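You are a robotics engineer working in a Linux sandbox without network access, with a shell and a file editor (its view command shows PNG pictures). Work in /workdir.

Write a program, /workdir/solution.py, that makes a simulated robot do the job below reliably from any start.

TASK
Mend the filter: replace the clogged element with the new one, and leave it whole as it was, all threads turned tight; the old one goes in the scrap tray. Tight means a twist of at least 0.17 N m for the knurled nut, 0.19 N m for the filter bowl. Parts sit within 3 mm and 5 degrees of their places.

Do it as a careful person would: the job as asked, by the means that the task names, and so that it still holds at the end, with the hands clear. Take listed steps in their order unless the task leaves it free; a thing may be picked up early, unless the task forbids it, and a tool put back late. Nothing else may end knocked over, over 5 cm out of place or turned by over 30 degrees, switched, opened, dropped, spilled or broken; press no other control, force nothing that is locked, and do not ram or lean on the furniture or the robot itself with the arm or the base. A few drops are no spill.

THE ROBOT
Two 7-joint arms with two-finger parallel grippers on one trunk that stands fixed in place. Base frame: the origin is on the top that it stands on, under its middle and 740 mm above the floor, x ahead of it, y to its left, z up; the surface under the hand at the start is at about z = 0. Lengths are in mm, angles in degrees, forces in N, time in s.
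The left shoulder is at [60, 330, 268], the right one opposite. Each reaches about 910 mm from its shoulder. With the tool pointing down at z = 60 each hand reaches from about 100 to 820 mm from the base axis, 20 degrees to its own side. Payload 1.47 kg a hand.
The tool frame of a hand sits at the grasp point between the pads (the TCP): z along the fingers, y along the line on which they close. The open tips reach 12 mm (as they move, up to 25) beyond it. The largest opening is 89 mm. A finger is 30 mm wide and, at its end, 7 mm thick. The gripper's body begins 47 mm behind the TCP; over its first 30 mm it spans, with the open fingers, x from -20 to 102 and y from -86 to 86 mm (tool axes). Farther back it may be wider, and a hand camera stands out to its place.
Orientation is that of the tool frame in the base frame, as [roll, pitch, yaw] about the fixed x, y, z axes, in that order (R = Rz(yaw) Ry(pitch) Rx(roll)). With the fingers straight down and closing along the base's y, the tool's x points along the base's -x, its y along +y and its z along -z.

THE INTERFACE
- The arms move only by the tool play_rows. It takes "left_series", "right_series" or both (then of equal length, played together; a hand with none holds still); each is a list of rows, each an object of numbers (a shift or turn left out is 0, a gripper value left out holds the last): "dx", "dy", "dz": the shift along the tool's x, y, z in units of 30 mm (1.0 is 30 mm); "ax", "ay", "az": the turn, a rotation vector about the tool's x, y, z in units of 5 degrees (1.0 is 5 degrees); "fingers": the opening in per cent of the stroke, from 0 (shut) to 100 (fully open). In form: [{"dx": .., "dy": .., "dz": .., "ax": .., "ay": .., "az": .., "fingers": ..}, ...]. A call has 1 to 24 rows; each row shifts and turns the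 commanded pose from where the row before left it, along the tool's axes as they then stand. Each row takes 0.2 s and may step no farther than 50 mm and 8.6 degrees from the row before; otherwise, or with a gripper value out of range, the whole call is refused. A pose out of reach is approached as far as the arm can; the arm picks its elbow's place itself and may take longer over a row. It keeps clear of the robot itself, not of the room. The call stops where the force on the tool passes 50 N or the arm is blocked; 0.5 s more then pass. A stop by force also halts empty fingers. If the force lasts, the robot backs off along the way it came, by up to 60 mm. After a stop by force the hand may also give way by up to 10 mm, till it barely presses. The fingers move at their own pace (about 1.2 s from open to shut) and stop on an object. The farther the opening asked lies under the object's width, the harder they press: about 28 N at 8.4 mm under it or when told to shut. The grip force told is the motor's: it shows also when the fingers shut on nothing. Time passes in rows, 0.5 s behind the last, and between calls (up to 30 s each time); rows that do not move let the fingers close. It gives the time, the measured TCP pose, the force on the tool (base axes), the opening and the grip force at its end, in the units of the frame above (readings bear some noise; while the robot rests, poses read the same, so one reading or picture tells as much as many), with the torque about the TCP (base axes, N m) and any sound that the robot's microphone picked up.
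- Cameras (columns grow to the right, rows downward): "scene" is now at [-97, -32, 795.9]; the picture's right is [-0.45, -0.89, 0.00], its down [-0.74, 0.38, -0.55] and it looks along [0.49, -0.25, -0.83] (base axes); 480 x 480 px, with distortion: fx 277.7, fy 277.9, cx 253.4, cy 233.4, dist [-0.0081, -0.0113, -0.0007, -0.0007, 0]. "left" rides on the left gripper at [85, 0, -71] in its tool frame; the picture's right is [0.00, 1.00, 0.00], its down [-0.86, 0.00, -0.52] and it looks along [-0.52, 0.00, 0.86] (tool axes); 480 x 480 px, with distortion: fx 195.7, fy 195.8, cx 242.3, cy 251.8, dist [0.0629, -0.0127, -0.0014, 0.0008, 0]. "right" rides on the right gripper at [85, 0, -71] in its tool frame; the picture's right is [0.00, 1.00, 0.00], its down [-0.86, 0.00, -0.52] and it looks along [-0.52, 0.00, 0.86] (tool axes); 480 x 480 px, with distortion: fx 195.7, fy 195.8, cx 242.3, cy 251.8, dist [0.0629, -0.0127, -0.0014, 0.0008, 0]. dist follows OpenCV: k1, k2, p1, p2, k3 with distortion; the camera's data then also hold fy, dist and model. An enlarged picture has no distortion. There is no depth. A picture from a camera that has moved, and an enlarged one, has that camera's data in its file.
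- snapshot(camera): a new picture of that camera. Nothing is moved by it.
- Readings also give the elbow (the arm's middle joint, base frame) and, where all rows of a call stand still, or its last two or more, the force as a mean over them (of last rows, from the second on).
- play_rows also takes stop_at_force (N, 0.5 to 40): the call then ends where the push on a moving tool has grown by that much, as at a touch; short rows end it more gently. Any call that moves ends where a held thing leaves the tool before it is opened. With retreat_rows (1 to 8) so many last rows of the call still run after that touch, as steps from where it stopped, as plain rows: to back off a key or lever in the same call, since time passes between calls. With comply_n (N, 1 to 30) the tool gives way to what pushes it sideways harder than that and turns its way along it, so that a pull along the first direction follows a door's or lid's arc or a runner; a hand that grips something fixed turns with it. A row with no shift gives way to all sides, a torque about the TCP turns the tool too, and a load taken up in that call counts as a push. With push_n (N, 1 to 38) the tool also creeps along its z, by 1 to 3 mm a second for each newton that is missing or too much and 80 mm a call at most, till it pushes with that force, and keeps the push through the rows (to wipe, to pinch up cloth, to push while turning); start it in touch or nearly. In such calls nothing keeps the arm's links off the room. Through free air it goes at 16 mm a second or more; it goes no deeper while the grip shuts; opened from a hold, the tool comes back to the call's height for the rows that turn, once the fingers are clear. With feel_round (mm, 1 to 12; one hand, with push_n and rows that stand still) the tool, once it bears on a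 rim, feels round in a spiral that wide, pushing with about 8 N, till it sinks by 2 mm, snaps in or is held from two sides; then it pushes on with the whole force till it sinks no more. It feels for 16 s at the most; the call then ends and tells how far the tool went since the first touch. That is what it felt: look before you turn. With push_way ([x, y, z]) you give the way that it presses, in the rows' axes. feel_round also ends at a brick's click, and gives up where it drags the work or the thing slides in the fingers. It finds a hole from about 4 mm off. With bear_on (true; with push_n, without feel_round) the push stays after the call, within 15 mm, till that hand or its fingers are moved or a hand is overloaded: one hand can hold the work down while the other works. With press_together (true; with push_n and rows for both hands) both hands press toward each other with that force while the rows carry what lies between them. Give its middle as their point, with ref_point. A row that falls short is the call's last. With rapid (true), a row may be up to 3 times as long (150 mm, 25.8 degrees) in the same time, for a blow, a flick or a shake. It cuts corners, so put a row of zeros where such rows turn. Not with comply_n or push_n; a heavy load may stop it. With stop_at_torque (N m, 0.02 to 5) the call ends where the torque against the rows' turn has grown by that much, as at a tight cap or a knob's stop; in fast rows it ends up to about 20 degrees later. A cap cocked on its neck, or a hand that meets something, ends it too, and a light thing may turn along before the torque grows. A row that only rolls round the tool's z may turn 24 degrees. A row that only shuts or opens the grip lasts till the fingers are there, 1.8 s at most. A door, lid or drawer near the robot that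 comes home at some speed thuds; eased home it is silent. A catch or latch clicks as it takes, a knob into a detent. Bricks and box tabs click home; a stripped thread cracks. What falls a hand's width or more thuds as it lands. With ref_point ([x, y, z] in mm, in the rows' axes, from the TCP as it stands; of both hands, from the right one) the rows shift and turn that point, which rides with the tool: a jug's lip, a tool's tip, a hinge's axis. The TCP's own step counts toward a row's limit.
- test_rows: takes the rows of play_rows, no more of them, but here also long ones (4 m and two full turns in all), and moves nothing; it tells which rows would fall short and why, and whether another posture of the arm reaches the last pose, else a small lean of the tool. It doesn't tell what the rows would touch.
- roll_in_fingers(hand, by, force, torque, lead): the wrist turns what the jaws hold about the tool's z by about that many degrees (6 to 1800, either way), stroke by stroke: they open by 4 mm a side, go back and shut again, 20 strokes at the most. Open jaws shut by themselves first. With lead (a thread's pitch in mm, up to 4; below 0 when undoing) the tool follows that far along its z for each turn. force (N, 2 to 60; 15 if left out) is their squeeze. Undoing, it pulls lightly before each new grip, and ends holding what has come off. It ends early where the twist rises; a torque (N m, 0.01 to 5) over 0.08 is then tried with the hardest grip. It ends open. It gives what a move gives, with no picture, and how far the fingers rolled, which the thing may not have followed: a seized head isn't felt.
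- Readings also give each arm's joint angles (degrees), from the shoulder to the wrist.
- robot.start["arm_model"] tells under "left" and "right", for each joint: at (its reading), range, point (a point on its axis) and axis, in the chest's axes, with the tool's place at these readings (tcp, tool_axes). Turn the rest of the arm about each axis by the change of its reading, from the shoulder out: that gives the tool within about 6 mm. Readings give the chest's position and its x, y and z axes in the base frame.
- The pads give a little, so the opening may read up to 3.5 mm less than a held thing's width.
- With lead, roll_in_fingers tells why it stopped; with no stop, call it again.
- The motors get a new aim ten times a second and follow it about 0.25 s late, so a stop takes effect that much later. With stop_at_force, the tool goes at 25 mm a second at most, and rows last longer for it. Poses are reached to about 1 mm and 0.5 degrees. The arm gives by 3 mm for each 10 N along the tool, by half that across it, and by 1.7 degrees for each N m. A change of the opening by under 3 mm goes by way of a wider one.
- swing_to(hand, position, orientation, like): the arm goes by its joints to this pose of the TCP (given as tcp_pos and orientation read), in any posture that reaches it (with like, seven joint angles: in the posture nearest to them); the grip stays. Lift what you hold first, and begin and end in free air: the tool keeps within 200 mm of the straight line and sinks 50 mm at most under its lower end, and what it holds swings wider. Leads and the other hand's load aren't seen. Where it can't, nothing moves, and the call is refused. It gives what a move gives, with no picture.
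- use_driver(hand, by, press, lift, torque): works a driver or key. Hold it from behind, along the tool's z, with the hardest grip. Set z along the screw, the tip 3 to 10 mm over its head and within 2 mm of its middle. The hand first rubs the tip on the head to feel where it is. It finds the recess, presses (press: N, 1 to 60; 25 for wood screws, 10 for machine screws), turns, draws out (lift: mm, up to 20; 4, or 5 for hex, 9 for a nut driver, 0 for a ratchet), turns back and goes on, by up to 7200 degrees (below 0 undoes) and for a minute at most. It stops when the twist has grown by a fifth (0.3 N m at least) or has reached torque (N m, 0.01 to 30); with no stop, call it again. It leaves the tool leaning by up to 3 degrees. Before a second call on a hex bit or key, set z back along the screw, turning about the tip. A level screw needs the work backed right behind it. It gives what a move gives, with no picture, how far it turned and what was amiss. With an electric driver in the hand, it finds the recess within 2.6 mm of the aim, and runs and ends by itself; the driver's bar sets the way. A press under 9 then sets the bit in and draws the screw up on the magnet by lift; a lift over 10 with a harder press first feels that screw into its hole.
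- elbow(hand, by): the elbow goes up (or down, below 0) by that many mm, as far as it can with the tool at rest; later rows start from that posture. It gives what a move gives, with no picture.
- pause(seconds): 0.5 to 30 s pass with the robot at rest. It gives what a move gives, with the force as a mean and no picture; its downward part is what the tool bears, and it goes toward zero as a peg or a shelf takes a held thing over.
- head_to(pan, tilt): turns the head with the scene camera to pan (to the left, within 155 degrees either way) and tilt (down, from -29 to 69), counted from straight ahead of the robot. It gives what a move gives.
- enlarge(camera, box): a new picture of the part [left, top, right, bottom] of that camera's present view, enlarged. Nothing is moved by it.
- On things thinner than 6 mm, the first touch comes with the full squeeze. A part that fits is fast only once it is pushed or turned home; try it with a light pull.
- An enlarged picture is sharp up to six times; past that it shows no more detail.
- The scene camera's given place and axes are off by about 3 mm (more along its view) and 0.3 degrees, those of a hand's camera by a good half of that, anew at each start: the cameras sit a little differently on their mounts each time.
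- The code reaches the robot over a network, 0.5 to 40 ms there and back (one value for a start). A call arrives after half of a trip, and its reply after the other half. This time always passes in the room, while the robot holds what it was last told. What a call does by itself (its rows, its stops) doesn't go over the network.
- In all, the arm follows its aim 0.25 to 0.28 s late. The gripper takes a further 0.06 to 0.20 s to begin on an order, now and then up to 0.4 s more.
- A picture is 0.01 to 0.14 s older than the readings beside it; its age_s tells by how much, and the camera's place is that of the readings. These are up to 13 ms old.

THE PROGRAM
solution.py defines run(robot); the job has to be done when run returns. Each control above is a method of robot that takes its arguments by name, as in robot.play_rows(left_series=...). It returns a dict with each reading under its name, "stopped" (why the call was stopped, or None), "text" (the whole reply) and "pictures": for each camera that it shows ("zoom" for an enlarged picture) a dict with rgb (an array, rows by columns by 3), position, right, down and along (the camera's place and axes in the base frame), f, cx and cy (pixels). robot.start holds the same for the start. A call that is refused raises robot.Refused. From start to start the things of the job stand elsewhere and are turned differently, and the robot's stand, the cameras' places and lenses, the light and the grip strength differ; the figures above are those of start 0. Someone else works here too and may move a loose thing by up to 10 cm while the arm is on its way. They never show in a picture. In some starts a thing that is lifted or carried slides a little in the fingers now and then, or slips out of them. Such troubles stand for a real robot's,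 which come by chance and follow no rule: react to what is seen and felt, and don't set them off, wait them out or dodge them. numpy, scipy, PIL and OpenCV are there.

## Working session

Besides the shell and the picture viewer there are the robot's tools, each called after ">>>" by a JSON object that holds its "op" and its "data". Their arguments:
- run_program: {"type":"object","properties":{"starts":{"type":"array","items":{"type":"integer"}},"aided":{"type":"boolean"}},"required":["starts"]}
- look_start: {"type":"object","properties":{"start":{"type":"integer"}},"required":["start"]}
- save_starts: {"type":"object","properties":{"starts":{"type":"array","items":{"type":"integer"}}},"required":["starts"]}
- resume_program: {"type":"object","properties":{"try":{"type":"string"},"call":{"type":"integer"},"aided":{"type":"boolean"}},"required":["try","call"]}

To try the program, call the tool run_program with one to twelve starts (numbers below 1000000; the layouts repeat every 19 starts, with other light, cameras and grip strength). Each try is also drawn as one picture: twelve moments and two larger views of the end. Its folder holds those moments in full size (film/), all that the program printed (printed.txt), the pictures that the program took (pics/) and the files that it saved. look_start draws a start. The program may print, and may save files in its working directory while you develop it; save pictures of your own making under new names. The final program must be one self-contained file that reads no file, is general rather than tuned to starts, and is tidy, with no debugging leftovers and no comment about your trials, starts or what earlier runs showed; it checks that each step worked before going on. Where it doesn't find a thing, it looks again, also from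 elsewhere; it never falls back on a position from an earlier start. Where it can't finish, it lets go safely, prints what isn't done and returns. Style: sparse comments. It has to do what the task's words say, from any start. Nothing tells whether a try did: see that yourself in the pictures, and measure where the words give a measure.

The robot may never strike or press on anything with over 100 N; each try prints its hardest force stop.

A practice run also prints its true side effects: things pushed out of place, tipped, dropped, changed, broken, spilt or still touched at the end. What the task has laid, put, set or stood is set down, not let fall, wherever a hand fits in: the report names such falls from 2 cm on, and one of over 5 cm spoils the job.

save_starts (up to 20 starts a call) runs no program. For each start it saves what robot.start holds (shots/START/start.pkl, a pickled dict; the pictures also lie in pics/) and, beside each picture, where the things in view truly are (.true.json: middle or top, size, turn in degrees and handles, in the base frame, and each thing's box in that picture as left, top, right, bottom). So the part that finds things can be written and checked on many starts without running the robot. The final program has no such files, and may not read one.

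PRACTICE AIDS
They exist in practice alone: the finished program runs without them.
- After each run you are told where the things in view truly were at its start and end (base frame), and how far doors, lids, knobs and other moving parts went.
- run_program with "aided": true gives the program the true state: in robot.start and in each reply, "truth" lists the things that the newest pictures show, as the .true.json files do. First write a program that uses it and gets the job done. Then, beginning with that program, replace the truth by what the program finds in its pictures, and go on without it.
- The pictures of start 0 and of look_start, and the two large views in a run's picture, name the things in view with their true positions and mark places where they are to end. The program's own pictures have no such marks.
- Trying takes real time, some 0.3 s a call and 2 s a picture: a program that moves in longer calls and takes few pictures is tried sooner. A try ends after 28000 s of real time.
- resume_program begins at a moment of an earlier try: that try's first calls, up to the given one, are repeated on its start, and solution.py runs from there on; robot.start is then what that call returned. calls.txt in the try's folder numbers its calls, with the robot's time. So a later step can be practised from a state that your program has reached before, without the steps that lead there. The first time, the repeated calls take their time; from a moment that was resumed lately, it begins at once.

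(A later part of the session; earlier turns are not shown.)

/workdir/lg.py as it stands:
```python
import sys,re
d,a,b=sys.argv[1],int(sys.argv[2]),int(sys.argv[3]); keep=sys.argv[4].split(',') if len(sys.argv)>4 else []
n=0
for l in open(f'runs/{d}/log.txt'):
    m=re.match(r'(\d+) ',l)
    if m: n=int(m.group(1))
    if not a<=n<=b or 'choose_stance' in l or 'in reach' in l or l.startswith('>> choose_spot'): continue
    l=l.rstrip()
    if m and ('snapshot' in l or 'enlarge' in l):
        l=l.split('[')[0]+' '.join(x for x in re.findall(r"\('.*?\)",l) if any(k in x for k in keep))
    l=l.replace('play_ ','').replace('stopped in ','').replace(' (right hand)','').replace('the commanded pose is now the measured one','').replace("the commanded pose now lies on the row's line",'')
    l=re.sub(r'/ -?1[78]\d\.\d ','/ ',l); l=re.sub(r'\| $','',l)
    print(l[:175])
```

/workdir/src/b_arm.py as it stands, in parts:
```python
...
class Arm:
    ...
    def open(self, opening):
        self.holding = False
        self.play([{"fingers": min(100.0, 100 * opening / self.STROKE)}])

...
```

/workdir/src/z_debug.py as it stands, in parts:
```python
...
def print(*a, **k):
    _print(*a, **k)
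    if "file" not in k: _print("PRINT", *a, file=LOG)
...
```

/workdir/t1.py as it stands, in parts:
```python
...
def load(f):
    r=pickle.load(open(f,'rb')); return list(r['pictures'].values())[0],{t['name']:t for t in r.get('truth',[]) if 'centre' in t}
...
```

```bash
cd /workdir && cat > k4.py <<'EOF'
import json,pickle,glob,math
def pol(c): return 'az %4.0f r %3.0f'%(math.degrees(math.atan2(c[1]+330,c[0]-60)),math.hypot(c[0]-60,c[1]+330))
def polL(c): return 'az %4.0f r %3.0f'%(math.degrees(math.atan2(c[1]-330,c[0]-60)),math.hypot(c[0]-60,c[1]-330))
for s in range(19):
    th={}
    for f in glob.glob(f'shots/{s}/pics/*.true.json'):
        for t in json.load(open(f))['things']:
            if 'centre' in t: th[t['name']]=t
    f=th['filter bowl']['centre']; n=th.get('new element',{}).get('centre'); tr=[f[0]-10,f[1]-190]
    print(s,'filter',f[:2],pol(f),'| tray',pol(tr),'| new',n and (n[:2],pol(n),'L',polL(n)), 'leaflet',th.get('leaflet',{}).get('centre'))
EOF
python k4.py; sed -n 1,60p runs/015_start7/log.txt | cut -c1-220
```

```text
0 filter [335.0, -205.0] az   24 r 302 | tray az  -14 r 273 | new ([438.0, -54.0], 'az   36 r 468', 'L', 'az  -45 r 539') leaflet [596.0, -171.0, 133.0]
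1 filter [285.0, -155.0] az   38 r 285 | tray az   -4 r 216 | new ([114.0, -228.0], 'az   62 r 115', 'L', 'az  -84 r 561') leaflet [469.0, -246.0, 133.0]
2 filter [285.0, -155.0] az   38 r 285 | tray az   -4 r 216 | new ([88.0, -164.0], 'az   80 r 168', 'L', 'az  -87 r 495') leaflet [506.0, -111.0, 133.0]
3 filter [335.0, -205.0] az   24 r 302 | tray az  -14 r 273 | new ([192.0, -163.0], 'az   52 r 213', 'L', 'az  -75 r 510') leaflet [571.0, -177.0, 133.0]
4 filter [335.0, -205.0] az   24 r 302 | tray az  -14 r 273 | new ([264.0, -64.0], 'az   53 r 335', 'L', 'az  -63 r 444') leaflet [511.0, -258.0, 133.0]
5 filter [285.0, -155.0] az   38 r 285 | tray az   -4 r 216 | new ([192.0, -104.0], 'az   60 r 262', 'L', 'az  -73 r 454') leaflet [516.0, -230.0, 133.0]
6 filter [335.0, -205.0] az   24 r 302 | tray az  -14 r 273 | new ([278.0, -61.0], 'az   51 r 346', 'L', 'az  -61 r 448') leaflet [511.0, -239.0, 133.0]
7 filter [285.0, -155.0] az   38 r 285 | tray az   -4 r 216 | new ([343.0, -74.0], 'az   42 r 382', 'L', 'az  -55 r 493') leaflet [532.0, -282.0, 133.0]
8 filter [335.0, -155.0] az   32 r 326 | tray az   -3 r 265 | new ([376.0, -77.0], 'az   39 r 405', 'L', 'az  -52 r 515') leaflet [577.0, -97.0, 133.0]
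9 filter [335.0, -205.0] az   24 r 302 | tray az  -14 r 273 | new ([188.0, -321.0], 'az    4 r 128', 'L', 'az  -79 r 663') leaflet [586.0, -303.0, 133.0]
10 filter [285.0, -155.0] az   38 r 285 | tray az   -4 r 216 | new ([191.0, 5.0], 'az   69 r 360', 'L', 'az  -68 r 350') leaflet [540.0, -142.0, 133.0]
11 filter [285.0, -105.0] az   45 r 318 | tray az    9 r 218 | new ([173.0, -205.0], 'az   48 r 169', 'L', 'az  -78 r 547') leaflet [522.0, -10.0, 133.0]
12 filter [335.0, -305.0] az    5 r 276 | tray az  -32 r 312 | new ([311.0, -62.0], 'az   47 r 367', 'L', 'az  -57 r 465') leaflet [555.0, -328.0, 133.0]
13 filter [285.0, -155.0] az   38 r 285 | tray az   -4 r 216 | new ([174.0, -181.0], 'az   53 r 188', 'L', 'az  -77 r 524') leaflet [515.0, -187.0, 133.0]
14 filter [335.0, -205.0] az   24 r 302 | tray az  -14 r 273 | new ([360.0, -105.0], 'az   37 r 375', 'L', 'az  -55 r 528') leaflet [551.0, -261.0, 133.0]
15 filter [285.0, -155.0] az   38 r 285 | tray az   -4 r 216 | new ([222.0, -243.0], 'az   28 r 184', 'L', 'az  -74 r 595') leaflet [491.0, -113.0, 133.0]
16 filter [285.0, -155.0] az   38 r 285 | tray az   -4 r 216 | new ([240.0, -38.0], 'az   58 r 343', 'L', 'az  -64 r 410') leaflet [529.0, -76.0, 133.0]
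17 filter [335.0, -205.0] az   24 r 302 | tray az  -14 r 273 | new ([220.0, -292.0], 'az   13 r 164', 'L', 'az  -76 r 642') leaflet [537.0, -231.0, 133.0]
18 filter [235.0, -155.0] az   45 r 247 | tray az   -5 r 166 | new ([107.0, -35.0], 'az   81 r 299', 'L', 'az  -83 r 368') leaflet [453.0, -253.0, 133.0]
1 play_ 3.3 0 292.0 -358.6 329.8 / 179.9 0.0 180.0 F -0.8 -0.3 -0.6 Tz 0.02 o 88.9 0.1 J1 -67.1 el -97.9 | 
2 play_ 4.4 3 331.3 -318.8 339.2 / -180.0 -0.3 -160.0 F 0.3 0.3 0.2 Tz 0.01 o 88.9 0.0 J1 -61.4 el -120.5 | 
3 swing 7.5 0 329.9 -290.0 330.1 / 180.0 0.0 -10.0 F 0.7 -0.5 -0.2 Tz 0.02 o 88.9 0.1 J1 -19.2 el -260.0 | 
4 snapshot [('new e', [343.0, -74.0, 25.0], 0), ('blue ', [285.0, -155.0, 89.0], 0), ('knurl', [285.0, -155.0, 101.0], 0), ('filte', [285.0, -155.0, 77.0], 0), ('clogg', [285.0, -155.0, 59.0], 0), ('scrap', [275.0, -345.
5 play_ 9.7 6 301.1 -109.9 328.5 / -179.8 0.1 20.1 F -0.7 -0.7 1.4 Tz 0.01 o 88.9 0.0 J1 -6.4 el -283.7 | 
6 snapshot [('new e', [343.0, -74.0, 25.0], 0), ('blue ', [285.0, -155.0, 89.0], 0), ('knurl', [285.0, -155.0, 101.0], 0), ('filte', [285.0, -155.0, 77.0], 0), ('clogg', [285.0, -155.0, 59.0], 0), ('scrap', [275.0, -345.
>> measure_filter
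7 play_ 13.1 3 286.6 -152.5 259.8 / -179.9 0.2 38.0 F -0.5 -0.3 -0.1 Tz -0.02 o 88.9 0.0 J1 1.2 el -309.3 | 
8 swing 14.2 0 287.3 -152.4 260.2 / 179.9 0.1 38.0 F -0.4 1.2 0.5 Tz 0.01 o 88.9 0.0 J1 -19.0 el -227.0 | 
9 enlarge [('new e', [343.0, -74.0, 25.0], 0), ('blue ', [285.0, -155.0, 89.0], 0), ('knurl', [285.0, -155.0, 101.0], 0), ('filte', [285.0, -155.0, 77.0], 0), ('clogg', [285.0, -155.0, 59.0], 0), ('scrap', [275.0, -345.0
   stack [ 284.8 -153.8] 0.82
10 play_ 16.4 4 235.6 -188.1 164.1 / 179.9 0.0 37.9 F 0.1 0.1 0.6 Tz -0.03 o 88.9 0.1 J1 -7.9 el -261.3 | 
11 enlarge [('new e', [343.0, -74.0, 25.0], 0), ('blue ', [285.0, -155.0, 89.0], 0), ('knurl', [285.0, -155.0, 101.0], 0), ('filte', [285.0, -155.0, 77.0], 0), ('clogg', [285.0, -155.0, 59.0], 0), ('scrap', [275.0, -345.
   stack [ 284.3 -153.9] 0.82
12 play_ 19.4 11 285.2 -153.7 162.3 / -179.8 0.1 122.9 F -0.1 0.1 -0.2 Tz -0.01 o 88.9 0.0 J1 1.2 el -303.9 | 
13 enlarge [('new e', [343.0, -74.0, 25.0], 0), ('blue ', [285.0, -155.0, 89.0], 0), ('knurl', [285.0, -155.0, 101.0], 0), ('filte', [285.0, -155.0, 77.0], 0), ('clogg', [285.0, -155.0, 59.0], 0), ('scrap', [275.0, -345.
   stack [ 285.2 -154.9] 0.81
14 play_ 22.8 12 284.8 -153.8 161.8 / 179.9 0.1 27.7 F -0.1 0.3 1.0 Tz -0.01 o 88.9 0.1 J1 -17.1 el -228.2 | 
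15 enlarge [('new e', [343.0, -74.0, 25.0], 0), ('blue ', [285.0, -155.0, 89.0], 0), ('knurl', [285.0, -155.0, 101.0], 0), ('filte', [285.0, -155.0, 77.0], 0), ('clogg', [285.0, -155.0, 59.0], 0), ('scrap', [275.0, -345.
   stack [ 284.1 -154.8] 0.81
16 play_ 26.2 13 285.4 -153.9 162.6 / -179.9 -0.2 -72.2 F -0.3 0.1 -0.1 Tz -0.01 o 88.9 0.1 J1 -32.7 el -149.2 | 
17 enlarge [('new e', [343.0, -74.0, 25.0], 0), ('blue ', [285.0, -155.0, 89.0], 0), ('knurl', [285.0, -155.0, 101.0], 0), ('filte', [285.0, -155.0, 77.0], 0), ('clogg', [285.0, -155.0, 59.0], 0), ('scrap', [275.0, -345.
   stack [ 285.1 -154.5] 0.82
   axis [ 284.8 -154.6] mount [ 0.3 -0.3  0.7]
>> take_off filter bowl
>> unscrew filter bowl
18 play_ 28.3 1 285.6 -155.4 157.5 / -179.9 -0.2 -67.0 F -0.1 -0.8 0.6 Tz 0.04 o 77.8 0.0 J1 -32.0 el -150.7 | 
>> grip filter bowl
19 play_ 29.0 1 286.1 -155.2 144.6 / 180.0 -0.2 -67.0 F 0.7 -0.4 0.0 Tz -0.01 o 77.8 0.0 J1 -31.9 el -150.7 | 
20 play_ 29.8 1 284.7 -155.0 144.2 / -179.9 -0.2 -67.0 F -0.5 1.1 -0.3 Tz -0.01 o 77.8 0.0 J1 -31.6 el -150.7 | 
21 play_ 32.1 9 283.3 -153.7 104.5 / 180.0 -0.2 -67.0 F -0.2 -1.2 0.3 Tz -0.06 o 77.8 0.0 J1 -31.6 el -149.0 | 
22 play_ 34.1 1 284.3 -153.3 105.0 / -179.8 0.0 -67.1 F 2.6 -1.0 -0.9 Tz 0.02 o 55.6 27.3 J1 -31.8 el -148.0 | 
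   hold [ 1.4  0.  71. ] -0.0
23 play_ 36.4 9 285.9 -156.5 105.7 / 179.8 0.5 124.6 F 3.5 -5.9 3.8 Tz -0.04 o 55.6 27.3 J1 -9.8 el -263.1 | 
24 play_ 38.0 1 285.9 -156.6 105.7 / 179.8 0.4 124.7 F -0.3 -0.3 -0.1 Tz -0.03 o 67.6 0.0 J1 -9.8 el -263.7 | 
25 play_ 38.7 1 283.9 -154.4 104.6 / -179.9 0.0 124.7 F -0.6 -0.3 0.6 Tz -0.04 o 67.6 0.1 J1 -9.7 el -266.1 | 
26 play_ 41.0 9 283.9 -154.0 104.2 / -180.0 -0.3 -67.1 F 0.1 -0.5 -0.3 Tz -0.01 o 67.6 0.1 J1 -32.1 el -146.2 | 
27 play_ 41.7 1 285.0 -154.5 104.2 / 179.9 -0.3 -66.8 F -0.4 0.1 0.2 Tz 0.0 o 67.6 0.1 J1 -32.4 el -145.9 | 
28 play_ 43.6 1 285.0 -154.4 104.3 / 179.9 -0.3 -66.8 F -0.9 -1.2 -0.8 Tz 0.01 o 55.0 26.5 J1 -32.4 el -145.9 | 
29 play_ 45.9 9 285.3 -155.3 104.8 / 179.8 0.3 125.2 F 2.6 -3.7 1.0 Tz -0.02 o 55.0 27.0 J1 -9.8 el -263.3 | 
30 play_ 47.9 1 285.2 -155.3 104.6 / 179.9 0.4 125.9 F -0.1 -0.1 -0.6 Tz 0.0 o 68.1 0.1 J1 -9.7 el -263.3 | 
31 play_ 48.6 1 284.3 -155.0 105.8 / -179.9 -0.1 124.9 F -1.6 0.2 -0.2 Tz 0.04 o 68.1 0.0 J1 -9.9 el -263.3 | 
32 play_ 50.9 9 285.1 -154.5 105.6 / -179.9 -0.1 -67.3 F -0.5 -0.8 -0.2 Tz 0.01 o 68.1 0.1 J1 -32.5 el -144.1 | 
33 play_ 52.7 1 284.8 -154.3 105.8 / 180.0 -0.1 -67.2 F 0.8 -0.9 0.3 Tz -0.04 o 56.1 27.6 J1 -32.5 el -143.4 | 
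34 play_ 55.1 9 285.4 -155.5 106.7 / 179.9 0.1 125.3 F 0.0 1.2 0.8 Tz 0.03 o 56.1 26.9 J1 -9.9 el -265.1 | 
35 play_ 56.2 3 285.3 -155.4 106.7 / 179.9 0.3 125.2 F 1.5 -2.3 4.0 Tz -0.03 o 56.1 27.5 J1 -9.8 el -265.1 | stopped in row 3 (right hand): the force on the tool changed by as much as was asked; the commanded pose now li
36 play_ 56.9 1 285.3 -155.4 106.6 / 179.8 0.3 125.1 F 2.2 -2.2 2.9 Tz 0.02 o 56.1 27.1 J1 -9.8 el -265.1 | 
37 play_ 58.9 1 285.4 -155.4 106.6 / 179.9 0.1 125.1 F 0.7 -0.1 -0.6 Tz -0.02 o 68.2 0.0 J1 -9.8 el -260.6 | 
38 play_ 59.6 1 284.3 -154.9 106.5 / 179.9 0.1 125.1 F -0.6 0.3 -0.8 Tz 0.0 o 68.2 0.1 J1 -9.6 el -265.5 | 
39 play_ 62.0 9 284.3 -153.7 106.0 / 179.9 0.1 -67.1 F 0.7 0.4 0.6 Tz 0.01 o 68.2 0.0 J1 -32.5 el -146.3 | 
40 play_ 62.7 1 285.0 -155.0 107.2 / -180.0 0.0 -67.1 F 0.0 0.1 0.0 Tz -0.03 o 68.2 0.0 J1 -32.5 el -144.3 | 
41 play_ 64.5 1 284.9 -155.0 107.2 / -179.9 0.0 -67.1 F -0.2 -0.1 0.0 Tz -0.01 o 54.3 27.5 J1 -32.5 el -144.3 | 
42 play_ 66.9 9 284.9 -155.2 108.1 / 179.9 0.0 125.1 F 0.1 -1.5 3.7 Tz -0.05 o 54.3 26.7 J1 -9.6 el -263.0 | 
43 play_ 68.0 3 284.9 -155.2 108.1 / 179.8 0.0 125.3 F 1.6 -1.6 2.4 Tz 0.03 o 54.3 26.6 J1 -9.4 el -263.0 | stopped in row 3 (right hand): the force on the tool changed by as much as was asked; the commanded pose now lie
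44 play_ 68.8 1 284.9 -155.2 108.1 / 179.8 0.1 125.3 F 0.3 -1.4 5.8 Tz -0.04 o 54.3 27.3 J1 -9.4 el -266.5 | 
45 play_ 70.7 1 284.8 -155.3 108.0 / 179.8 0.0 125.4 F 0.1 0.2 -0.2 Tz 0.0 o 67.8 0.2 J1 -9.3 el -266.5 | 
46 play_ 71.5 1 284.1 -154.8 107.9 / 179.8 0.0 124.9 F -1.3 -0.2 -0.7 Tz -0.04 o 67.8 0.1 J1 -9.2 el -265.7 | 
47 play_ 73.9 9 284.9 -155.0 109.0 / -180.0 0.2 -67.3 F 0.5 -0.2 0.1 Tz 0.03 o 67.8 0.0 J1 -32.6 el -144.8 | 
48 play_ 74.6 1 285.3 -153.9 107.9 / 179.9 0.2 -67.1 F 0.0 0.7 0.7 Tz 0.0 o 67.8 0.1 J1 -32.8 el -144.9 | 
49 play_ 76.2 1 284.4 -153.5 108.0 / 180.0 0.1 -67.1 F 6.8 0.9 0.1 Tz -0.05 o 56.0 27.1 J1 -32.5 el -144.9 | 
```

```bash
cd /workdir && cat runs/014_start3/printed.txt | head -20; grep -n "left the tool\|slipped" runs/01[345]*/log.txt | cut -c1-260; ls runs/014_start3
```

```text
take off the blue end disc: the part slipped out of the fingers; trying again
take off the blue end disc: the part slipped out of the fingers; trying again
take off the blue end disc: the arm was stopped on its way (stopped in row 2 (right hand): the held thing left the tool; the commanded pose is now the measured one); trying again
take off the blue end disc: the part slipped out of the fingers; trying again
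knurled nut: twist 0.22 N m
knurled nut: twist 0.09 N m
knurled nut: twist 0.07 N m
knurled nut: twist 0.08 N m
knurled nut: twist 0.15 N m
knurled nut: twist 0.16 N m
knurled nut: twist 0.17 N m
knurled nut: twist 0.18 N m
knurled nut: twist 0.15 N m
knurled nut: twist 0.24 N m
knurled nut: twist 0.30 N m
filter bowl: twist 0.72 N m
The filter is mended.
t 1080.2 calls 896 elbow -422.3 maxF 17 cpu 16
runs/014_start3/log.txt:229:183 play_ 262.2 9 405.4 -84.5 71.7 / 180.0 -0.1 95.3 F 0.1 0.4 1.2 Tz -0.02 o 0.0 20.1 J3 49.5 el -311.9 | stopped in row 4 (right hand): the held thing left the tool; the commanded pose is now the measured one
runs/014_start3/log.txt:230:PRINT take off the blue end disc: the part slipped out of the fingers; trying again
runs/014_start3/log.txt:268:PRINT take off the blue end disc: the part slipped out of the fingers; trying again
runs/014_start3/log.txt:271:203 play_ 279.8 4 406.8 -85.4 81.9 / 179.8 1.5 95.5 F -0.4 0.4 0.8 Tz 0.0 o 0.0 14.6 J3 53.5 el -312.4 | stopped in row 2 (right hand): the held thing left the tool; the commanded pose is now the measured one
runs/014_start3/log.txt:272:PRINT take off the blue end disc: the arm was stopped on its way (stopped in row 2 (right hand): the held thing left the tool; the commanded pose is now the measured one); trying again
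runs/014_start3/log.txt:295:PRINT take off the blue end disc: the part slipped out of the fingers; trying again
calls.txt
film
film.png
log.txt
p0004.pkl
p0006.pkl
p0008.pkl
p0010.pkl
p0012.pkl
p0014.pkl
p0016.pkl
p0063.pkl
p0065.pkl
p0158.pkl
p0160.pkl
p0179.pkl
p0181.pkl
p0186.pkl
p0187.pkl
p0191.pkl
p0199.pkl
p0201.pkl
p0206.pkl
p0207.pkl
p0211.pkl
p0218.pkl
p0219.pkl
p0223.pkl
p0232.pkl
p0234.pkl
p0250.pkl
p0253.pkl
p0261.pkl
p0262.pkl
p0266.pkl
p0274.pkl
p0283.pkl
p0288.pkl
p0289.pkl
p0293.pkl
p0301.pkl
p0317.pkl
p0320.pkl
p0321.pkl
p0325.pkl
p0333.pkl
p0817.pkl
p0819.pkl
p0820.pkl
p0824.pkl
p0832.pkl
p0895.pkl
pics
printed.txt
solution.py
```

```bash
cd /workdir && python lg.py 014_start3 168 236 blue | cut -c1-190
```

```text
168 swing 247.7 0 335.2 -206.0 240.1 / 0.0 24.3 F -0.2 0.8 0.4 Tz 0.01 o 42.9 0.1 J3 34.7 el -248.5 |
169 248.9 3 335.8 -205.9 146.7 / 0.0 14.3 F -0.7 0.2 -0.6 Tz 0.02 o 58.6 0.0 J3 43.5 el -247.8 |
>> grip blue end disc
170 249.8 2 336.1 -206.6 119.4 / -0.1 14.3 F 0.1 -0.4 0.3 Tz 0.0 o 58.6 0.1 J3 47.3 el -246.4 |
171 250.6 1 335.9 -205.1 119.4 / -0.1 14.3 F 0.3 0.5 0.3 Tz -0.01 o 58.6 0.2 J3 47.4 el -250.2 |
172 251.7 3 334.3 -206.0 109.2 / -0.1 14.3 F -0.9 0.2 -0.7 Tz 0.01 o 58.6 0.2 J3 48.5 el -248.0 |
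173 253.0 1 334.7 -205.2 109.2 / -0.1 14.4 F 0.3 -0.5 -0.7 Tz -0.01 o 35.7 27.8 J3 48.5 el -252.3 |
   hold [ 0.5  0.  25.2] -0.1
174 254.1 3 333.5 -204.7 136.6 / -0.1 14.4 F -0.4 0.3 -0.3 Tz -0.04 o 35.7 27.9 J3 44.8 el -248.7 |
>> park
   choose_spot -> [405.4 -85.7   0. ]
176 254.9 1 333.5 -205.2 146.6 / -0.1 14.3 F -1.1 1.2 -0.4 Tz -0.01 o 35.7 27.4 J3 43.6 el -246.6 |
177 257.6 11 404.3 -86.2 147.3 / -0.1 95.5 F 0.5 0.0 0.2 Tz 0.03 o 35.7 27.8 J3 49.1 el -293.0 |
178 258.5 2 408.8 -135.8 147.8 / -0.2 95.3 F -0.3 0.1 -0.4 Tz -0.03 o 35.7 28.1 J3 43.7 el -292.0 |
179 snapshot ('blue ', [409.0, -135.0, 127.0], 0)
180 259.5 2 404.7 -85.0 146.5 / -0.1 95.3 F 0.4 0.4 -0.2 Tz 0.0 o 35.7 28.0 J3 48.4 el -295.0 |
>> set_down
>> measure_hold
181 enlarge ('blue ', [405.0, -85.0, 126.0], 0)
   fit blue end disc [404.8 -86.  124.6] [  0.  -1. 100.] 0.83
   hold [-1.1  0.  26.4] 0.2 mid [404.8 -86.  124.6] True
182 261.0 4 404.4 -85.1 81.3 / -0.1 95.4 F 1.1 0.4 -0.6 Tz 0.0 o 35.1 0.1 J3 50.9 el -310.4 |
183 262.2 9 405.4 -84.5 71.7 / -0.1 95.3 F 0.1 0.4 1.2 Tz -0.02 o 0.0 20.1 J3 49.5 el -311.9 | row 4: the held thing left the tool; 
PRINT take off the blue end disc: the part slipped out of the fingers; trying again
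>> pick_up blue end disc
>> locate blue end disc
184 263.5 4 403.9 -83.8 145.5 / -0.2 95.3 F 0.7 0.6 0.0 Tz 0.01 o 0.0 20.3 J3 52.3 el -292.4 |
185 265.6 8 402.6 -88.2 209.9 / 0.0 35.1 F 0.0 -1.3 -0.2 Tz 0.0 o 88.5 0.0 J3 55.1 el -272.2 |
186 snapshot ('blue ', [404.0, -86.0, 5.0], 0)
187 enlarge ('blue ', [404.0, -86.0, 5.0], 0)
   fit blue end disc [404.4 -87.    4.5] [  0.   0. 100.] 0.95
   locate -> Pose(foot=array([404.4, -87. ,   0. ]), axis=array([0., 0., 1.]))
189 268.0 8 403.8 -87.7 145.9 / -0.2 95.1 F -0.1 0.3 0.0 Tz 0.01 o 58.4 0.1 J3 50.5 el -291.7 |
190 269.5 5 403.4 -87.7 55.2 / -0.2 94.9 F -0.2 0.7 0.0 Tz -0.02 o 58.4 0.1 J3 46.2 el -313.4 |
191 enlarge ('blue ', [404.0, -86.0, 5.0], 0)
   fit blue end disc [404.5 -86.3   4.5] [  0.   0. 100.] 0.9
>> grip blue end disc
192 270.6 2 404.2 -86.7 36.2 / -0.2 94.9 F -0.7 0.2 -0.2 Tz -0.02 o 58.4 0.0 J3 44.7 el -317.2 |
193 271.7 3 404.4 -86.5 26.4 / -0.2 94.9 F 0.2 0.1 -0.6 Tz 0.03 o 58.4 0.1 J3 42.7 el -316.1 |
194 273.0 1 404.3 -86.6 26.5 / -0.2 95.4 F 0.4 -0.1 0.2 Tz -0.02 o 35.4 27.6 J3 42.8 el -316.1 |
   hold [ 0.2  0.  26.5] -0.2
195 274.9 7 404.7 -86.3 149.7 / -0.2 95.4 F 0.6 -0.1 0.6 Tz -0.01 o 35.4 27.5 J3 52.9 el -292.9 |
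>> park
   choose_spot -> [405.4 -85.7   0. ]
197 275.7 1 406.6 -85.6 150.2 / -0.2 95.4 F 1.6 0.3 -0.1 Tz 0.03 o 35.4 27.9 J3 52.9 el -294.7 |
198 276.6 2 410.0 -135.6 148.9 / -0.2 95.4 F -0.5 -0.4 0.5 Tz 0.0 o 35.4 27.9 J3 47.1 el -287.2 |
199 snapshot ('blue ', [410.0, -135.0, 127.0], 0)
200 277.6 2 405.6 -85.8 149.7 / -0.2 95.4 F 1.3 0.0 -0.5 Tz 0.01 o 35.4 28.1 J3 51.9 el -290.8 |
>> set_down
>> measure_hold
201 enlarge ('blue ', [406.0, -85.0, 128.0], 0)
   fit blue end disc [405.3 -83.9 129.4] [  1.  -3. 100.] 0.63
   hold [ 2.   0.  24.8] 1.8 mid [405.3 -83.9 129.4] True
202 279.1 4 406.0 -86.9 79.5 / 1.5 95.3 F 0.2 0.1 -0.6 Tz 0.02 o 7.8 1.0 J3 53.2 el -314.6 |  heard: thud
PRINT take off the blue end disc: the part slipped out of the fingers; trying again
>> pick_up blue end disc
>> locate blue end disc
203 279.8 4 406.8 -85.4 81.9 / 1.5 95.5 F -0.4 0.4 0.8 Tz 0.0 o 0.0 14.6 J3 53.5 el -312.4 | row 2: the held thing left the tool; 
PRINT take off the blue end disc: the arm was stopped on its way (row 2: the held thing left the tool; ); trying again
>> pick_up blue end disc
>> locate blue end disc
204 281.2 4 406.0 -87.0 145.4 / 1.5 95.3 F 0.1 -0.5 0.0 Tz 0.03 o 0.0 15.3 J3 55.7 el -295.8 |
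205 283.3 8 401.5 -90.0 208.9 / 0.2 34.9 F 0.6 -0.3 -0.5 Tz 0.01 o 88.8 0.0 J3 56.5 el -270.7 |
206 snapshot ('blue ', [403.0, -122.0, 5.0], 0)
207 enlarge ('blue ', [403.0, -122.0, 5.0], 0)
   fit blue end disc [ 403.7 -123.2    4.5] [  0.   0. 100.] 0.95
   locate -> Pose(foot=array([ 403.7, -123.2,    0. ]), axis=array([0., 0., 1.]))
209 285.5 7 402.9 -124.2 144.5 / 0.0 91.0 F 0.8 0.0 0.9 Tz -0.02 o 58.6 0.0 J3 47.2 el -287.5 |
210 287.0 5 403.0 -125.1 52.6 / 0.0 90.9 F -1.1 -0.2 0.0 Tz 0.0 o 58.6 0.1 J3 46.1 el -316.5 |
211 enlarge ('blue ', [403.0, -122.0, 5.0], 0)
   fit blue end disc [ 403.5 -123.     4.5] [  0.   0. 100.] 0.88
>> grip blue end disc
212 288.1 2 402.5 -125.8 33.6 / 0.0 90.9 F -0.1 -0.4 -0.9 Tz 0.02 o 58.6 0.1 J3 45.5 el -323.8 |
213 288.8 1 403.1 -122.8 34.1 / 0.0 91.0 F -0.5 -0.3 0.5 Tz -0.03 o 58.6 0.1 J3 45.4 el -319.6 |
214 289.9 3 402.6 -122.1 24.5 / 0.0 90.9 F 0.2 0.7 0.8 Tz 0.01 o 58.6 0.1 J3 43.4 el -322.9 |
215 291.4 1 403.0 -122.2 24.8 / 0.0 90.9 F 0.2 0.5 0.4 Tz 0.03 o 36.0 27.9 J3 43.4 el -322.9 |
   hold [-0.8  0.  24.8] 0.0
216 293.4 7 403.8 -121.5 144.5 / -0.1 90.9 F -0.3 -0.8 -0.1 Tz 0.01 o 0.0 11.9 J3 50.3 el -288.4 |
PRINT take off the blue end disc: the part slipped out of the fingers; trying again
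>> pick_up blue end disc
>> locate blue end disc
217 295.5 8 404.0 -123.0 208.2 / 0.1 30.7 F 0.0 -0.7 -0.1 Tz 0.01 o 88.8 0.0 J3 55.0 el -252.1 |
218 snapshot ('blue ', [403.0, -115.0, 5.0], 0)
219 enlarge ('blue ', [403.0, -115.0, 5.0], 0)
   fit blue end disc [ 403.  -116.2    4.5] [  0.   0. 100.] 0.95
   locate -> Pose(foot=array([ 403. , -116.2,    0. ]), axis=array([0., 0., 1.]))
221 297.9 8 402.3 -115.3 144.4 / -0.1 92.0 F -0.4 -0.3 0.6 Tz 0.03 o 58.8 0.0 J3 50.2 el -285.3 |
222 299.4 5 403.1 -115.4 53.4 / -0.1 91.8 F -0.2 -1.0 0.2 Tz -0.01 o 58.8 0.1 J3 51.2 el -323.4 |
223 enlarge ('blue ', [403.0, -115.0, 5.0], 0)
   fit blue end disc [ 403.2 -115.8    4.5] [  0.   0. 100.] 0.86
>> grip blue end disc
224 300.5 2 404.4 -115.0 35.6 / -0.1 91.9 F 0.1 0.8 -0.4 Tz 0.02 o 58.8 0.1 J3 47.3 el -326.5 |
225 301.2 1 402.7 -115.7 35.9 / -0.1 91.8 F 0.7 0.1 -0.2 Tz 0.01 o 58.8 0.0 J3 47.5 el -324.2 |
226 302.3 3 402.0 -116.0 24.2 / -0.1 91.9 F 0.2 -0.4 0.4 Tz 0.01 o 58.8 0.0 J3 45.0 el -326.6 |
227 303.6 1 402.3 -115.9 24.6 / -0.1 91.9 F -0.3 0.0 0.4 Tz 0.04 o 35.4 27.9 J3 45.0 el -326.6 |
   hold [ 0.   0.  24.6] -0.1
228 305.5 7 400.9 -116.2 145.4 / -0.1 91.9 F -0.2 -0.7 -0.2 Tz -0.03 o 35.4 27.8 J3 53.1 el -284.6 |
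>> park
   choose_spot -> [405.4 -85.7   0. ]
230 306.3 1 403.5 -86.3 145.1 / -0.2 95.2 F -0.7 0.0 0.2 Tz -0.01 o 35.4 28.0 J3 56.3 el -290.5 |
231 307.2 2 407.6 -134.3 145.5 / -0.3 95.2 F -0.5 0.6 0.1 Tz -0.01 o 35.4 27.9 J3 50.1 el -286.5 |
232 snapshot ('blue ', [408.0, -134.0, 126.0], 0)
233 308.2 2 403.7 -85.6 145.1 / -0.2 95.2 F 0.5 0.5 0.2 Tz -0.03 o 35.4 28.3 J3 55.3 el -291.6 |
>> set_down
>> measure_hold
234 enlarge ('blue ', [404.0, -85.0, 125.0], 0)
   fit blue end disc [403.7 -85.2 125. ] [  0.  -2. 100.] 0.79
   hold [ 0.4  0.  24.6] 1.0 mid [403.7 -85.2 125. ] True
235 310.4 4 405.4 -86.2 79.1 / 0.9 95.1 F 0.1 0.7 0.2 Tz 0.05 o 35.4 27.8 J3 56.8 el -318.8 |
236 312.7 9 403.7 -85.8 35.3 / 1.0 95.1 F -0.7 -0.4 -0.2 Tz -0.04 o 35.4 28.0 J3 48.3 el -326.2 |
```

```bash
cd /workdir && cat tq.py; python tq.py nut runs/015_start12 runs/015_start13 runs/014_start0| cut -c1-400; python tq.py bowl runs/015_start12 runs/015_start13 runs/014_start0 runs/014_start3 | cut -c1-400
```

```text
import re,sys
for d in sys.argv[2:]:
    out=[]; on=False; print('\n==',d,end='')
    for l in open(f'runs/{d}/log.txt'):
        if l.startswith('>> screw_on'): on=sys.argv[1] in l
        if l.startswith('>> is_seated'): on=False
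        m=re.match(r'(\d+) (play_|pause) (\S+) (\d+) (\S+) (\S+) (\S+) / (\S+) (\S+) (\S+) F (\S+) (\S+) (\S+) Tz (\S+) o (\S+) (\S+)',l)
        if m and on and float(m.group(16))>10:
            if m.group(2)=='play_': out.append(f" |{m.group(10)}{'*' if 'stopped' in l else ''} {m.group(14)}")
            else: out.append(' '+m.group(14))
        elif m and on and not out[-1:]==['\n']: out.append('\n')
    print(''.join(out))

== runs/015_start12

== runs/015_start12Traceback (most recent call last):
  File "/workdir/tq.py", line 4, in <module>
    for l in open(f'runs/{d}/log.txt'):
             ~~~~^^^^^^^^^^^^^^^^^^^^^
FileNotFoundError: [Errno 2] No such file or directory: 'runs/runs/015_start12/log.txt'
Traceback (most recent call last):
  File "/workdir/tq.py", line 4, in <module>
    for l in open(f'runs/{d}/log.txt'):
             ~~~~^^^^^^^^^^^^^^^^^^^^^
FileNotFoundError: [Errno 2] No such file or directory: 'runs/runs/015_start12/log.txt'
```

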